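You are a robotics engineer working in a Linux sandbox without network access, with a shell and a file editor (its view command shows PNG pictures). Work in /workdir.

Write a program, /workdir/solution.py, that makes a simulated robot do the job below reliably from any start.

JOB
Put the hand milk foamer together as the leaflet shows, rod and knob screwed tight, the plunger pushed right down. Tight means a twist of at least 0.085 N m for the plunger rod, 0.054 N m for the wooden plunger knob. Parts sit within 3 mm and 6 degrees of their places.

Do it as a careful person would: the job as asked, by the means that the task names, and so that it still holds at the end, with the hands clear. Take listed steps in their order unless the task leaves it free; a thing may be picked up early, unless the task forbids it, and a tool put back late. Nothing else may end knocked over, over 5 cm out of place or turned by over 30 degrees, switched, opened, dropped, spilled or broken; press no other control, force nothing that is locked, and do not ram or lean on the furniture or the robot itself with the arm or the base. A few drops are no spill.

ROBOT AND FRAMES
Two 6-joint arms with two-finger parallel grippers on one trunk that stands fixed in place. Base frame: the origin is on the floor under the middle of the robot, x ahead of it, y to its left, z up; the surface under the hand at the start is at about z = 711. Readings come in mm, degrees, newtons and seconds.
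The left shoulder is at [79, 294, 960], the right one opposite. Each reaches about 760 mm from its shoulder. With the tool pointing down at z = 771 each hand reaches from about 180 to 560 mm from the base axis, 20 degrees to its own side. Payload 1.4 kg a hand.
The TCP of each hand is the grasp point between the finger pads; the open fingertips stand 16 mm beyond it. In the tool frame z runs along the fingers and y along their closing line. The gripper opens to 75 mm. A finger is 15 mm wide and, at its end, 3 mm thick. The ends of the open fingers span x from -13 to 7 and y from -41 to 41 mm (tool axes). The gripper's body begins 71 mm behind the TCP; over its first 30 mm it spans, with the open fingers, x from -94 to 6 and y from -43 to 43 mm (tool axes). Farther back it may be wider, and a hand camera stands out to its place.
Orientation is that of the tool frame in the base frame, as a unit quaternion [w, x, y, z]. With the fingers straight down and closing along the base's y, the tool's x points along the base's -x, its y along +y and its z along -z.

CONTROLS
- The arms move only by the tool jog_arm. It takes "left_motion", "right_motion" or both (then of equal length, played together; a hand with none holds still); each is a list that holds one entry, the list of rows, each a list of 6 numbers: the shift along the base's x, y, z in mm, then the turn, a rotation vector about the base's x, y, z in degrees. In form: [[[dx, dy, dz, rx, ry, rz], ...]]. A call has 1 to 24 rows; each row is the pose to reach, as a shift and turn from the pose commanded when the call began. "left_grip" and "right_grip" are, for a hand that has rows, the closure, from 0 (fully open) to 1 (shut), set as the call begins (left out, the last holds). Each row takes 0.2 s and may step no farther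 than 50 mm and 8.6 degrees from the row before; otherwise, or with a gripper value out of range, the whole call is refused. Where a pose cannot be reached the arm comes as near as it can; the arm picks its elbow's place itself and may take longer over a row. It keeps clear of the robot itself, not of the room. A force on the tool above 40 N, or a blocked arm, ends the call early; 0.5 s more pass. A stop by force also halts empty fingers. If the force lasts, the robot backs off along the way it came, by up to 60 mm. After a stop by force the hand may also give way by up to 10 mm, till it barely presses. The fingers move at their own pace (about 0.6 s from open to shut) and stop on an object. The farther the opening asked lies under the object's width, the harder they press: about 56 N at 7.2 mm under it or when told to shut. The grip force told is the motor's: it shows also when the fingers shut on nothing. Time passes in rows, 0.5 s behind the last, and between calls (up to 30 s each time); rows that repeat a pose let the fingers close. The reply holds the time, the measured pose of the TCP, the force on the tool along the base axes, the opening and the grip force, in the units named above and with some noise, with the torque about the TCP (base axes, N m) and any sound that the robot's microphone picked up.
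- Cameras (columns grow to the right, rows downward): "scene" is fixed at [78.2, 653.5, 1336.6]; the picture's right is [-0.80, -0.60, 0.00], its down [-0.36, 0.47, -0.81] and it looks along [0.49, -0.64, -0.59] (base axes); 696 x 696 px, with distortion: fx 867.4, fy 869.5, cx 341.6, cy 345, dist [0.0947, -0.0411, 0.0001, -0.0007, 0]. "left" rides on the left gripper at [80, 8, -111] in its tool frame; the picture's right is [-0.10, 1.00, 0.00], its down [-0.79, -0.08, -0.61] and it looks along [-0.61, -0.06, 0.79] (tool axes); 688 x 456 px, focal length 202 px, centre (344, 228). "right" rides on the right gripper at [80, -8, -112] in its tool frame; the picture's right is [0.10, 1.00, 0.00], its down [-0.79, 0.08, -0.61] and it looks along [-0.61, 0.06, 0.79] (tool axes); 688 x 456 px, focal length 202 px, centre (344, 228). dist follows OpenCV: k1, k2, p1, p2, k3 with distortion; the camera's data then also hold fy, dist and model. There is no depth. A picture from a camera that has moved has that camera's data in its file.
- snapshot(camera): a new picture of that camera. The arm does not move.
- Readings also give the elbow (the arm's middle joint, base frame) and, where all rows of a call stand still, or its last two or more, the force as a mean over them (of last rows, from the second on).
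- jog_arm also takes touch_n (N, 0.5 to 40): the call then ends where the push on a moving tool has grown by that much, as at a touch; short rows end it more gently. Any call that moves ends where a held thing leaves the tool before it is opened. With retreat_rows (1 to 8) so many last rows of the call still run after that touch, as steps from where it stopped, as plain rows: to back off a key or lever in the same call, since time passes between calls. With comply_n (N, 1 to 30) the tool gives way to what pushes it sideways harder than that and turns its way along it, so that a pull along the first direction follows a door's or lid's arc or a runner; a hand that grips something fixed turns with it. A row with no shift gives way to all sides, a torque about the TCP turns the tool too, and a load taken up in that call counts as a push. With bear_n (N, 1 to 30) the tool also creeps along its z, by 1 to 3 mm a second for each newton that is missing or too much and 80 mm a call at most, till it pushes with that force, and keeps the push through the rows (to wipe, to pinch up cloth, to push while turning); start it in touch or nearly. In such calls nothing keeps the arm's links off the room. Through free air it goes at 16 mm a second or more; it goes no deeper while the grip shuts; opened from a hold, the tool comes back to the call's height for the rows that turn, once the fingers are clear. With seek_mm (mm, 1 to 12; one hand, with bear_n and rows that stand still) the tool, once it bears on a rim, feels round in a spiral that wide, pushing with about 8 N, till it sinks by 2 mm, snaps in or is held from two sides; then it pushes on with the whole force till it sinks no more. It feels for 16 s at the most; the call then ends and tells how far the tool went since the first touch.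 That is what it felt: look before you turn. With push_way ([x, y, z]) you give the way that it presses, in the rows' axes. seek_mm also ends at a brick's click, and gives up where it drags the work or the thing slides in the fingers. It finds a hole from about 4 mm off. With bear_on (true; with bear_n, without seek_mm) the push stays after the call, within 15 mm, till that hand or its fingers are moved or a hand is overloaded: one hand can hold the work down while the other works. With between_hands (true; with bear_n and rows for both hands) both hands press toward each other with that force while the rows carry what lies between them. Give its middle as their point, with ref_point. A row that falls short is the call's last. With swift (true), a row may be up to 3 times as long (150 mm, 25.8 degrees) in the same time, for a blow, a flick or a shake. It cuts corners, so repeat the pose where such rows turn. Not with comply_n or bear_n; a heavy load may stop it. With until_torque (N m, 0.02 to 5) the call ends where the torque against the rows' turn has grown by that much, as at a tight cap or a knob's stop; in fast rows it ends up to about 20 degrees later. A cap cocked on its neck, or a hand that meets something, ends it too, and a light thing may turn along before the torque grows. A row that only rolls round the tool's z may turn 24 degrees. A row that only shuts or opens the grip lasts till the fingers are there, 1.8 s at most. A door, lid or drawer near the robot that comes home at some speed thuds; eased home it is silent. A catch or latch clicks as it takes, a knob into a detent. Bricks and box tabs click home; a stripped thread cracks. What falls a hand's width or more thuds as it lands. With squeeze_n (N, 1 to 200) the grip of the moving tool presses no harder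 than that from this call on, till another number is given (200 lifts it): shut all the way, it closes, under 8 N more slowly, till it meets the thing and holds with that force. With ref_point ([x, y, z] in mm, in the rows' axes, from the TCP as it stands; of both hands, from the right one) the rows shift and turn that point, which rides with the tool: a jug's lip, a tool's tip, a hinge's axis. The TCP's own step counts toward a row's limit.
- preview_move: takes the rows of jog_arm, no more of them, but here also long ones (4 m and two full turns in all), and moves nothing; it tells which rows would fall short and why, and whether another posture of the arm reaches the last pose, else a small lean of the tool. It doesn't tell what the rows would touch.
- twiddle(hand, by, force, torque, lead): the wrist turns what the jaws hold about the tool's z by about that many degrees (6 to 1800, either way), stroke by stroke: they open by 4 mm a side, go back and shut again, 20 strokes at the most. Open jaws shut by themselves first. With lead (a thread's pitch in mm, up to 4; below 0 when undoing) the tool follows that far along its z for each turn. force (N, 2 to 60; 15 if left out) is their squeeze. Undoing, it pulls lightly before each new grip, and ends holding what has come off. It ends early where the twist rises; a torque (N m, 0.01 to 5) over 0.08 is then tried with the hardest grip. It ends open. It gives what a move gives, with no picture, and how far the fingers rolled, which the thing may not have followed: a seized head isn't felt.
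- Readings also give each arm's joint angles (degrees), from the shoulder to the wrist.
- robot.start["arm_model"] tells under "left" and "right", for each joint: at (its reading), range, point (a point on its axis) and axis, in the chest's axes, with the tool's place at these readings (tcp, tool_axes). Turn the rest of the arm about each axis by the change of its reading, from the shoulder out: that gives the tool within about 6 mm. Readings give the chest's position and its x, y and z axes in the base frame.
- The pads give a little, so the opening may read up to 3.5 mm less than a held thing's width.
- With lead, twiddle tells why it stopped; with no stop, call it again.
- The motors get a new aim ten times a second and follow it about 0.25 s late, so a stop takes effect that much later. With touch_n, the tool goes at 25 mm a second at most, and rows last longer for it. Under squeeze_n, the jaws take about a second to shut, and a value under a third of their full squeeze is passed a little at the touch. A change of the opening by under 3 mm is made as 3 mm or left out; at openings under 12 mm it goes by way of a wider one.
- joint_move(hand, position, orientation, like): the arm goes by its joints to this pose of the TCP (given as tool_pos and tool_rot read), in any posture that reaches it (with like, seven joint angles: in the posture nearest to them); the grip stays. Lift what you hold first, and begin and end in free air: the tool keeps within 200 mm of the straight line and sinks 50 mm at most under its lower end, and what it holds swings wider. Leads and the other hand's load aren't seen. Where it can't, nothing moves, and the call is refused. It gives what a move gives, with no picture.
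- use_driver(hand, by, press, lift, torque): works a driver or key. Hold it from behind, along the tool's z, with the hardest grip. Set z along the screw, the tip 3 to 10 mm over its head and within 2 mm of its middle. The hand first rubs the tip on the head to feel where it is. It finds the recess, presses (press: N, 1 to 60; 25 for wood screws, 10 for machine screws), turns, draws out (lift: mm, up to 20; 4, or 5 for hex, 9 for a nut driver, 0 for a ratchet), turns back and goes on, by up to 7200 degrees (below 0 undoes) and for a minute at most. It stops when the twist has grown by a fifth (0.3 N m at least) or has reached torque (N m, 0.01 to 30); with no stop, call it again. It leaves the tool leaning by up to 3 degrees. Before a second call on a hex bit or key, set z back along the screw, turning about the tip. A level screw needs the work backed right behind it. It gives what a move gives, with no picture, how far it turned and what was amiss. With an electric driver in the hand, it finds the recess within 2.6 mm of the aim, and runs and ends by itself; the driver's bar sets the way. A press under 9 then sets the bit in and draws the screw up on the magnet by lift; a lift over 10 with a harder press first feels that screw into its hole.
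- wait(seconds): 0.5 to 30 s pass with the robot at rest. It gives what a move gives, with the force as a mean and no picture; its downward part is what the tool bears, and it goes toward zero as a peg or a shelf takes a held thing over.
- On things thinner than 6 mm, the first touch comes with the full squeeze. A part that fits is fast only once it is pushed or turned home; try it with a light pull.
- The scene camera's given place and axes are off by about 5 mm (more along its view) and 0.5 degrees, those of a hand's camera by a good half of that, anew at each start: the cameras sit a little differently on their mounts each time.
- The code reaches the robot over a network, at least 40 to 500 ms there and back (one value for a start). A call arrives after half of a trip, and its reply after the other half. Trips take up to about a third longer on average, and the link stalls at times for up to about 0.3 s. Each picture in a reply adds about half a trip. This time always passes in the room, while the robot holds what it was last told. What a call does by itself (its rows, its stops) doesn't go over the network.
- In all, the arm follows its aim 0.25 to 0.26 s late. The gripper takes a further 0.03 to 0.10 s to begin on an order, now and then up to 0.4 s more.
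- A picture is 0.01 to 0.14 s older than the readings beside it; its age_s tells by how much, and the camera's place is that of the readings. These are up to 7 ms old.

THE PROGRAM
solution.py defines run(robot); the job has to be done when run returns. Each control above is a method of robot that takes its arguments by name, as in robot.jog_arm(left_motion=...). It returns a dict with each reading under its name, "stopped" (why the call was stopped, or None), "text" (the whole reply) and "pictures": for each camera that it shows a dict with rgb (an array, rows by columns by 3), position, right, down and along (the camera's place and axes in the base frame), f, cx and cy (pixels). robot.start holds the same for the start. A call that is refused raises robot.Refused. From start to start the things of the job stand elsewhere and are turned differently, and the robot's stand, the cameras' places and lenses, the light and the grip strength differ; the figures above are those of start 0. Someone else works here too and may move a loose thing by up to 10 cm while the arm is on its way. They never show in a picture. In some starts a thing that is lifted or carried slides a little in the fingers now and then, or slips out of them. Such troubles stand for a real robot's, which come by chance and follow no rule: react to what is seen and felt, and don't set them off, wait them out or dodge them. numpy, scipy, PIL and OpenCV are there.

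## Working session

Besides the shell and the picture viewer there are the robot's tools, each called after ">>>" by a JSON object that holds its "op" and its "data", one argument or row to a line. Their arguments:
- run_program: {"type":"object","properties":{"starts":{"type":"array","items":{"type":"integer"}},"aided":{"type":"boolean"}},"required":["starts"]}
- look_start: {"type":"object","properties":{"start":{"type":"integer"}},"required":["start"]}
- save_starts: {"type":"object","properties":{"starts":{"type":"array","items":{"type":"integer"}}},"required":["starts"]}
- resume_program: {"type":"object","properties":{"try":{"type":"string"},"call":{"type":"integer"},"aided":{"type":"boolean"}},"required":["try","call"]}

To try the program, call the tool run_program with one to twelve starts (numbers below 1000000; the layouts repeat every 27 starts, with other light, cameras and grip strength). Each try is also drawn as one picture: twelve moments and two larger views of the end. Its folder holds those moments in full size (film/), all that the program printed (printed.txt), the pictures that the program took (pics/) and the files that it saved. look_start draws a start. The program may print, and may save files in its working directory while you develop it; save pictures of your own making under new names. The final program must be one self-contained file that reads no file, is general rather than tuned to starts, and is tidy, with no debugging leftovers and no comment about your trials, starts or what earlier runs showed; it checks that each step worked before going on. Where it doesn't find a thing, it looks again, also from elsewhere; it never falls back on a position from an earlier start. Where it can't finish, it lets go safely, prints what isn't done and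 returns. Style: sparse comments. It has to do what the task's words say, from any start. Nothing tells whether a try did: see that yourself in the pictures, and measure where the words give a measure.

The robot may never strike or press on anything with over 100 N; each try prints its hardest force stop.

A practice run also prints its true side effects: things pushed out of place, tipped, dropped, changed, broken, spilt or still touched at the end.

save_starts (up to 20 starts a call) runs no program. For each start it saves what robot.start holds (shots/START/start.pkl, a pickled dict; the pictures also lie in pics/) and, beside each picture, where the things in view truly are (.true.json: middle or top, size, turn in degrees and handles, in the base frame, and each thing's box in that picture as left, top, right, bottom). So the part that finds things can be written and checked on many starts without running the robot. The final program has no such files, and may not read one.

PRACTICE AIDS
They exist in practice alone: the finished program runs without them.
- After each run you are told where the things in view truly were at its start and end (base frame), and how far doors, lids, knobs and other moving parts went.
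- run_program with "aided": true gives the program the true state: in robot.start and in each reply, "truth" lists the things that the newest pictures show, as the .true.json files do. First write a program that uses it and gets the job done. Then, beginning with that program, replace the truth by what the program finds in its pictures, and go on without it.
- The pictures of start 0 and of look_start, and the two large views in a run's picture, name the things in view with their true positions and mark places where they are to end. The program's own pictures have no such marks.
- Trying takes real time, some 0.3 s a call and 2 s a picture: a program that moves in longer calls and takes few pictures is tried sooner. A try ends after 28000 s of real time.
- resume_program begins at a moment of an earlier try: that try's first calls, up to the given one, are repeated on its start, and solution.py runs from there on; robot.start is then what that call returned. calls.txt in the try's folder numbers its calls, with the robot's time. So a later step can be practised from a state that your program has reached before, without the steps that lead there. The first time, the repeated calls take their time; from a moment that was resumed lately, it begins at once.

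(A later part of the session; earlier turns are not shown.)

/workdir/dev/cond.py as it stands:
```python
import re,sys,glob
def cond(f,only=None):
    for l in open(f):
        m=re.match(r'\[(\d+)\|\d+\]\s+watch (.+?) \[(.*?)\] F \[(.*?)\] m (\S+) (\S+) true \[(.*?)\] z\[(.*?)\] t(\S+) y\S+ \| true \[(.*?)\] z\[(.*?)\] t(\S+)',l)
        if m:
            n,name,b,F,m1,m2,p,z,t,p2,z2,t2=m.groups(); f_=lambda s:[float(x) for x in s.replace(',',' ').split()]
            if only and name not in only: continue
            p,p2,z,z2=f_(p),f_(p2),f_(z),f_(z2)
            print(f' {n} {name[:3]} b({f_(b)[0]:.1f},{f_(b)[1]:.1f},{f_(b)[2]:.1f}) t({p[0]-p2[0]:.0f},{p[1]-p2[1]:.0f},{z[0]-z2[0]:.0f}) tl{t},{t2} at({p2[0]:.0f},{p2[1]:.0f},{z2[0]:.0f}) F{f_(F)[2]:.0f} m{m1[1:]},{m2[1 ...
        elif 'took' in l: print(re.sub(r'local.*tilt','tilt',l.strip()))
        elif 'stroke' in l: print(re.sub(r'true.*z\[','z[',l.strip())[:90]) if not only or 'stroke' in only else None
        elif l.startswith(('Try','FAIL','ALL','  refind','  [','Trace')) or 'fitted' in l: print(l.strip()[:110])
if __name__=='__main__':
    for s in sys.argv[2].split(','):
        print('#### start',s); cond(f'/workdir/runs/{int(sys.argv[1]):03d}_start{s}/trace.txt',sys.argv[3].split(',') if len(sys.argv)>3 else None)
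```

```bash
cd /workdir; for s in 0 1 2 3 4 6 7 9 11 13 17 21; do echo "## $s"; grep -E "stroke|sweep" runs/030_start$s/trace.txt | sed -E 's/.*sweep/\nSW/; s/.*stroke (rod|knob) ([0-9]+) ([0-9]+) twist (\S+) z (\S+) m (\S+) rel (\S+).*z\[(\S+) .*/\2:\3:\4:\5:r\7/' | tr '\n' ' ' | cut -c1-1300; echo; done
```

```text
## 0

## 1

## 2

## 3

## 4
 SW rod (210, 'left', '0') 7:210:0.02:35.0:r252.0 7:210:0.04:34.6:r44.0 7:210:0.01:34.9:r195.0 7:210:0.04:34.5:r347.0 7:210:0.04:34.3:r138.0 7:210:0.06:34.0:r289.0 7:210:0.02:33.5:r80.0 7:210:0.05:33.0:r231.0 7:210:0.05:32.4:r23.0 7:210:0.04:32.1:r174.0 7:210:0.09:31.8:r104.0 7:110:0.08:31.7:r105.0  SW rod (40, 'left', '20') 28:40:0.07:31.5:r81.0 28:40:0.10:30.6:r77.0 28:40:0.14:29.7:r74.0 28:40:0.10:29.6:r72.0 28:40:0.16:29.3:r69.0  SW knob (210, 'right', '0') 7:210:0.01:129.6:r38.0 7:210:0.03:129.6:r189.0 7:210:0.00:129.1:r340.0 7:210:0.01:128.7:r132.0 7:210:0.04:128.5:r284.0 7:210:0.03:128.1:r77.0 7:210:0.04:127.6:r230.0 7:210:0.02:126.9:r21.0 7:210:0.05:126.3:r171.0 7:210:0.01:126.0:r323.0 7:110:0.04:125.1:r262.0 18:70:0.07:125.2:r248.0 18:70:0.08:125.7:r247.0 18:70:0.10:125.8:r247.0 18:70:0.12:125.8:r247.0 

## 6

## 7

## 9
 SW rod (210, 'right', '0') 7:210:0.03:33.7:r28.0 7:210:0.02:33.7:r182.0 7:210:0.03:33.8:r335.0 7:210:0.04:33.3:r127.0 7:210:0.01:33.3:r279.0 7:210:0.04:32.6:r72.0 7:210:0.03:32.3:r225.0 7:210:0.03:31.9:r17.0 7:210:0.02:31.2:r169.0 7:210:0.05:31.5:r324.0 7:210:0.08:31.7:r241.0 7:110:0.08:31.6:r239.0  SW rod (70, 'right', '20') 28:70:0.13:31.6:r214.0  SW rod (210, 'right', '0')  SW rod (60, 'right', '20') 28:60:0.20:33.4:r210.0 28:60:0.22:32.8:r208.0  SW knob (200, 'left', '15')  SW knob (190, 'left', '15')  SW knob (190, 'left', '15')  SW knob (190, 'left', '15')  SW knob (190, 'left', '15')  SW knob (190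, 'left', '15')  SW knob (190, 'left', '15') 

## 11

## 13
 SW rod (210, 'left', '0') 7:210:0.03:33.8:r57.0 7:210:0.02:33.8:r208.0 7:210:0.03:34.0:r0.0 7:210:0.06:33.5:r151.0 7:210:0.03:33.1:r304.0 7:210:0.02:32.4:r96.0 7:210:0.03:32.2:r248.0 7:210:0.04:31.6:r40.0 7:210:0.01:31.2:r190.0 7:210:0.02:30.9:r342.0 7:210:0.02:30.8:r271.0 7:110:0.03:30.5:r270.0  SW rod (30, 'left', '20') 28:30:0.17:30.0:r258.0 28:30:0.14:29.6:r254.0  SW knob (210, 'right', '0') 7:210:0.03:130.5:r97.0 7:210:0.04:130.5:r250.0 7:210:-0.01:130.5:r41.0 7:210:-0.02:130.5:r188.0 7:210:-0.02:130.5:r339.0 7:210:0.07:130.5:r130.0 7:210:0.02:130.5:r281.0 7:210:0.05:130.5:r72.0 7:210:0.03:130.5:r224.0 7:210:-0.01:130.5:r16.0 7:110:0.06:130.5:r319.0 18:70:0.14:130.5:r306.0 18:70:0.03:130.5:r310.0 18:70:0.18:130.5:r306.0 

## 17

## 21
```

```bash
cd /workdir; python3 dev/cond.py 30 0,4,7 | grep -v -E "stroke|took" | sed -E 's/ tl.* F/ F/' | cut -c1-75 | head -150
```

```text
#### start 0
 60 bea b(-2.4,0.2,33.4) t(-19,3,32) F-2 m.83,.73
 62 bea b(-1.5,0.2,5.9) t(-18,4,5) F1 m.71,.75
[65|112] fitted beaker [-0.53  0.06  5.18] m 0.67 true [457.0, 188.0] z[716
 92 bla b(-0.8,1.0,33.1) t(-1,1,32) F-1 m.90,.87
 94 bla b(-2.4,2.4,16.2) t(-1,0,15) F2 m.92,.42
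 96 bla b(-4.2,-0.4,16.4) t(1,0,16) F1 m.95,.72
 98 bla b(-4.3,-0.9,16.2) t(0,0,15) F3 m.95,.73
 100 bla b(-4.2,-0.7,16.1) t(0,0,15) F5 m.95,.72
Trying again: the black disc sticks on the plate
refind plate [420. 278. 711.] by 5.2 {'holder': np.float64(0.67415730337078
 113 bla b(0.6,-1.0,37.7) t(2,1,37) F2 m.81,.77
 115 bla b(0.7,-1.3,42.0) t(2,1,40) F-0 m.81,.76
 127 bla b(1.1,-0.4,37.8) t(1,2,37) F2 m.74,.83
 129 bla b(-0.0,0.7,39.8) t(0,2,38) F-1 m.74,.83
 137 bla b(0.5,-1.8,37.9) t(2,0,37) F1 m.70,.80
 139 bla b(0.5,-1.8,37.8) t(2,0,37) F3 m.72,.76
 141 bla b(0.5,-2.2,39.5) t(3,0,37) F-1 m.70,.82
 149 bla b(1.1,-0.5,38.0) t(2,1,37) F-0 m.68,.80
 151 bla b(1.0,-0.7,38.2) t(2,1,37) F1 m.73,.80
 153 bla b(0.8,-0.4,42.1) t(2,1,41) F-0 m.70,.82
 165 bla b(-1.2,0.7,35.1) t(-1,0,34) F-0 m.84,.88
 167 bla b(-4.2,-0.4,16.4) t(1,1,15) F6 m.96,.81
 169 bla b(-4.2,-0.5,16.1) t(1,1,15) F6 m.97,.78
 171 bla b(-4.2,-0.6,16.1) t(1,1,15) F5 m.95,.84
 173 bla b(-4.1,-0.7,16.3) t(1,1,15) F4 m.95,.79
Trying again: the black disc sticks on the plate
refind plate [417. 279. 711.] by 5.3 {'holder': np.float64(0.67843137254901
 189 bla b(-0.5,-0.1,36.6) t(0,1,36) F0 m.87,.83
 191 bla b(-1.6,0.8,32.6) t(0,0,31) F0 m.88,.85
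 193 bla b(-4.3,2.0,16.6) t(-1,0,15) F3 m.93,.50
 195 bla b(-4.3,0.7,16.7) t(1,1,16) F1 m.96,.71
 197 bla b(-4.3,0.3,16.5) t(0,1,15) F2 m.96,.74
 199 bla b(-4.2,0.1,16.4) t(0,0,15) F4 m.96,.75
Trying again: the black disc sticks on the plate
refind plate [417. 280. 711.] by 4.5 {'holder': np.float64(0.64313725490196
 215 bla b(3.3,-0.1,37.8) t(3,4,37) F1 m.87,.83
 217 bla b(3.1,-0.0,39.6) t(3,4,38) F-1 m.88,.80
 222 bla b(-0.3,0.0,34.4) t(1,1,33) F-0 m.86,.85
 224 bla b(-1.3,0.8,16.6) t(0,1,15) F3 m.94,.42
 226 bla b(-4.4,1.8,16.5) t(0,1,15) F4 m.94,.50
 228 bla b(-4.6,2.0,16.7) t(-1,1,15) F3 m.94,.57
 230 bla b(-5.0,2.0,16.6) t(-1,1,15) F3 m.95,.73
Trying again: the black disc sticks on the plate
refind plate [417. 281. 711.] by 5.0 {'holder': np.float64(0.68217054263565
 241 bla b(-0.6,0.3,34.0) t(0,0,33) F-1 m.90,.83
 243 bla b(-4.1,1.6,16.5) t(0,0,15) F3 m.94,.49
 245 bla b(-4.6,0.1,16.8) t(-1,0,15) F1 m.96,.51
 247 bla b(-4.5,1.4,16.6) t(-1,0,15) F5 m.96,.61
 249 bla b(-4.6,2.1,16.7) t(0,0,15) F3 m.96,.66
Trying again: the black disc sticks on the plate
refind plate [418. 282. 711.] by 4.0 {'holder': np.float64(0.72586872586872
 260 bla b(-1.3,0.9,34.0) t(0,1,33) F-0 m.86,.84
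 262 bla b(-4.0,1.3,16.4) t(0,1,15) F3 m.97,.56
 264 bla b(-4.5,1.9,16.6) t(0,1,15) F4 m.97,.75
 266 bla b(-4.6,1.9,16.5) t(-1,1,15) F4 m.95,.76
 268 bla b(-4.5,1.9,16.6) t(-1,1,15) F4 m.96,.75
Trying again: the black disc sticks on the plate
refind plate [417. 283. 711.] by 4.7 {'holder': np.float64(0.70270270270270
 280 bla b(-0.9,1.0,32.9) t(-1,1,32) F1 m.89,.88
 282 bla b(-4.3,1.3,16.5) t(0,1,15) F3 m.97,.58
 284 bla b(-4.3,2.0,16.6) t(0,1,15) F2 m.97,.78
 286 bla b(-4.5,2.0,16.6) t(0,1,15) F2 m.96,.71
 288 bla b(-4.5,0.5,16.7) t(0,1,15) F3 m.95,.58
Trying again: the black disc sticks on the plate
FAILED the black disc on the stud the black disc sticks on the plate
#### start 4
 90 bea b(0.4,0.6,32.9) t(-2,-17,32) F-1 m.80,.76
 92 bea b(0.1,0.8,5.7) t(-2,-17,5) F0 m.78,.74
[95|202] fitted beaker [0.27 0.59 5.48] m 0.75 true [441.0, -334.0] z[716.0
 136 bla b(-3.1,-1.5,36.1) t(2,2,37) F1 m.98,.94
 138 bla b(-5.2,-2.6,36.2) t(4,4,37) F1 m.98,.87
 140 bla b(-3.4,-1.5,37.7) t(3,3,37) F-1 m.98,.89
 145 bla b(-2.8,-1.8,36.5) t(2,2,37) F1 m.98,.92
 147 bla b(-4.4,-2.5,36.6) t(3,4,37) F1 m.98,.95
 149 bla b(-2.0,-1.3,37.2) t(2,2,37) F0 m.98,.95
 158 bla b(-1.0,-0.0,35.6) t(1,0,36) F2 m.98,.94
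 160 bla b(-0.5,0.0,30.4) t(1,0,31) F1 m.99,.89
 162 bla b(-0.3,-0.2,13.4) t(1,0,13) F-0 m.00,.87
 164 bla b(-0.3,-0.2,13.3) t(1,1,13) F1 m.99,.84
 166 bla b(-0.1,-0.1,14.0) t(0,0,14) F-0 m.00,.88
 168 bla b(0.1,0.0,13.4) t(1,1,13) F0 m.00,.90
Trying again: the black disc sticks on the plate
refind plate [452.  55. 711.] by 4.0 {'lid': np.float64(0.9607843137254902)
 187 bla b(-0.3,-0.1,35.2) t(0,0,35) F0 m.99,.91
 189 bla b(-0.2,-0.2,13.6) t(1,1,13) F0 m.00,.87
 191 bla b(-0.1,-0.1,13.2) t(1,1,13) F0 m.00,.88
 193 bla b(-0.1,-0.1,14.7) t(0,0,15) F-0 m.00,.90
 195 bla b(0.4,0.1,13.2) t(0,0,13) F0 m.00,.90
Trying again: the black disc sticks on the plate
refind plate [450.  53. 711.] by 2.4 {'plate': np.float64(0.407142857142857
 208 bla b(1.0,0.6,32.1) t(0,0,31) F-0 m.95,.89
 210 bla b(-0.2,-0.2,13.9) t(0,1,13) F1 m.99,.88
 212 bla b(0.8,0.2,13.3) t(0,0,13) F0 m.98,.89
 214 bla b(0.8,0.2,13.1) t(0,0,13) F1 m.98,.89
 216 bla b(0.9,0.3,13.9) t(0,0,14) F1 m.97,.89
Trying again: the black disc sticks on the plate
refind plate [446.  49. 711.] by 4.0 {'stand': np.float64(0.984848484848484
 238 bla b(1.0,0.3,33.3) t(-1,0,33) F0 m.97,.96
 240 bla b(0.3,-0.0,12.9) t(0,1,13) F-0 m.98,.92
 242 bla b(0.3,-0.0,12.9) t(0,1,13) F1 m.98,.92
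 244 bla b(0.4,-0.0,12.8) t(0,1,13) F1 m.98,.87
 246 bla b(0.3,0.0,12.7) t(0,1,13) F1 m.98,.87
Trying again: the black disc sticks on the plate
refind plate [442.  45. 711.] by 4.1 {'lid': np.float64(0.9210526315789473)
 261 bla b(-1.4,-0.6,36.7) t(1,1,36) F1 m.99,.97
 263 bla b(1.7,0.8,38.5) t(-1,-1,38) F-0 m.97,.97
 274 bla b(0.5,-0.6,36.5) t(-1,1,36) F0 m.99,.95
 276 bla b(1.1,0.2,32.5) t(-1,0,32) F-0 m.94,.94
 278 bla b(-0.0,-0.1,13.0) t(1,1,13) F1 m.98,.91
 280 bla b(0.2,0.0,13.1) t(1,1,13) F1 m.98,.90
 282 bla b(0.2,0.0,13.0) t(1,1,13) F1 m.98,.90
 284 bla b(0.1,0.0,13.0) t(1,1,13) F1 m.98,.91
Trying again: the black disc sticks on the plate
 301 bla b(1.0,0.4,31.8) t(0,-1,29) F-1 m.63,.93
 303 bla b(0.2,0.1,13.8) t(0,0,11) F0 m.66,.92
 305 bla b(0.4,0.0,13.1) t(0,1,11) F-0 m.98,.93
 307 bla b(0.2,-0.1,15.3) t(0,1,14) F0 m.99,.94
 309 bla b(0.3,0.1,12.8) t(0,0,12) F0 m.98,.92
Trying again: the black disc sticks on the plate
 321 bla b(-3.1,-1.5,36.9) t(3,3,37) F2 m.00,.97
 323 bla b(-0.4,-0.3,37.8) t(1,1,37) F0 m.97,.94
 338 bla b(0.2,-1.2,36.1) t(0,1,36) F1 m.96,.96
 340 bla b(1.1,-0.2,30.6) t(-1,0,30) F1 m.97,.94
 342 bla b(0.9,0.4,11.4) t(0,0,11) F1 m.89,.83
[345|641] fitted black disc [ 0.11 -0.11  8.45] m 0.99 true [436.0, 39.0] z
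 370 spa b(0.1,-0.5,32.8) t(0,0,33) F1 m.00,.76
 372 spa b(0.6,-0.5,16.1) t(-1,0,16) F-0 m.46,.62
[375|702] fitted spacer [ 0.22 -0.19 13.28] m 0.95 true [435.0, 39.0] z[725
 405 red b(-0.8,-0.0,36.9) t(1,0,37) F0 m.98,.77
 407 red b(-0.9,-0.1,36.5) t(1,1,36) F0 m.97,.91
 409 red b(-0.3,0.3,39.9) t(1,0,39) F-1 m.96,.92
 416 red b(-0.4,-1.0,36.3) t(0,1,36) F-0 m.99,.81
 418 red b(-0.2,-0.8,36.7) t(1,1,36) F-0 m.98,.92
 420 red b(1.4,-0.1,39.0) t(0,0,38) F-1 m.99,.94
 433 red b(-0.7,-0.0,35.6) t(0,1,35) F0 m.00,.79
 435 red b(-0.8,-0.2,35.2) t(1,0,35) F0 m.00,.77
 437 red b(-0.7,-0.1,38.9) t(1,0,38) F-1 m.97,.87
 449 red b(0.4,-0.2,34.1) t(0,0,34) F-1 m.00,.71
 451 red b(0.6,0.2,24.8) t(0,0,24) F-0 m.99,.87
[454|854] fitted red disc [ 0.03  0.04 23.81] m 0.96 true [436.0, 39.0] z[7
 484 rod b(-0.7,-0.2,35.1) t(0,-1,35) F0 m.95,.71
[487|915] fitted rod [-0.28  0.22 35.41] m 0.93 true [435.0, 39.0] z[746.0,
 696 pla b(-0.4,0.6,109.9) t(0,-1,110) F-0 m.60,.67
 698 pla b(0.1,0.3,72.6) t(0,0,73) F-2 m.42,.71
 700 pla b(0.1,0.4,35.8) t(0,0,36) F-2 m.51,.70
 702 pla b(0.2,0.6,5.6) t(0,0,6) F-1 m.51,.77
[705|1375] fitted plate [0.14 0.   4.52] m 0.51 true [441.0, -334.0] z[721.
 728 lid b(-0.7,-0.6,127.1) t(0,-1,126) F0 m.70,.82
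 730 lid b(0.2,-0.2,91.2) t(0,0,90) F-1 m.65,.68
```

```bash
cd /workdir; for s in 4 9 13; do echo "## $s"; grep -E "stroke" runs/030_start$s/trace.txt | sed -E 's/.*stroke (rod|knob) .*true \[(\S+)\.0, (\S+)\.0\].*/\2,\3/' | tr '\n' ' '; echo; done; grep -n "def rate" -A6 src/d_world.py | head -12
```

```text
## 4
436,38 435,39 434,39 434,40 433,40 432,40 433,41 433,41 433,41 433,41 435,44 438,45 440,44 444,46 447,49 450,50 454,53 442,-333 442,-333 442,-333 443,-333 443,-333 443,-333 443,-333 443,-333 443,-333 443,-333 441,-333 441,-333 441,-332 441,-332 440,-333 
## 9
425,-251 426,-251 429,-250 430,-249 430,-250 431,-250 433,-249 435,-247 436,-247 437,-248 439,-253 442,-258 446,-257 449,-250 453,-251 
## 13
442,142 442,142 443,142 443,142 444,143 446,143 449,143 450,143 450,143 450,143 455,145 454,148 455,148 458,146 395,-331 394,-330 394,-330 394,-331 393,-331 394,-331 393,-330 394,-332 393,-330 393,-330 387,-332 388,-332 402,-340 388,-334 
107:    def rate(self, picture, body, move, shifts, free):
108-        """How well a thing, with all that is on it, would fit if it were moved and then shifted by each of shifts."""
109-        edges, dots = self.template(picture, [(b.shape, move @ b.pose()) for b in self.group(body)])
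110-        return picture.rate(edges, dots, shifts @ picture.camera[:3, :3], free)
111-
112-    def track(self, picture, body):
113-        """Looks for a thing round its believed pose, as it may slide in the fingers or be dragged on the table.
```

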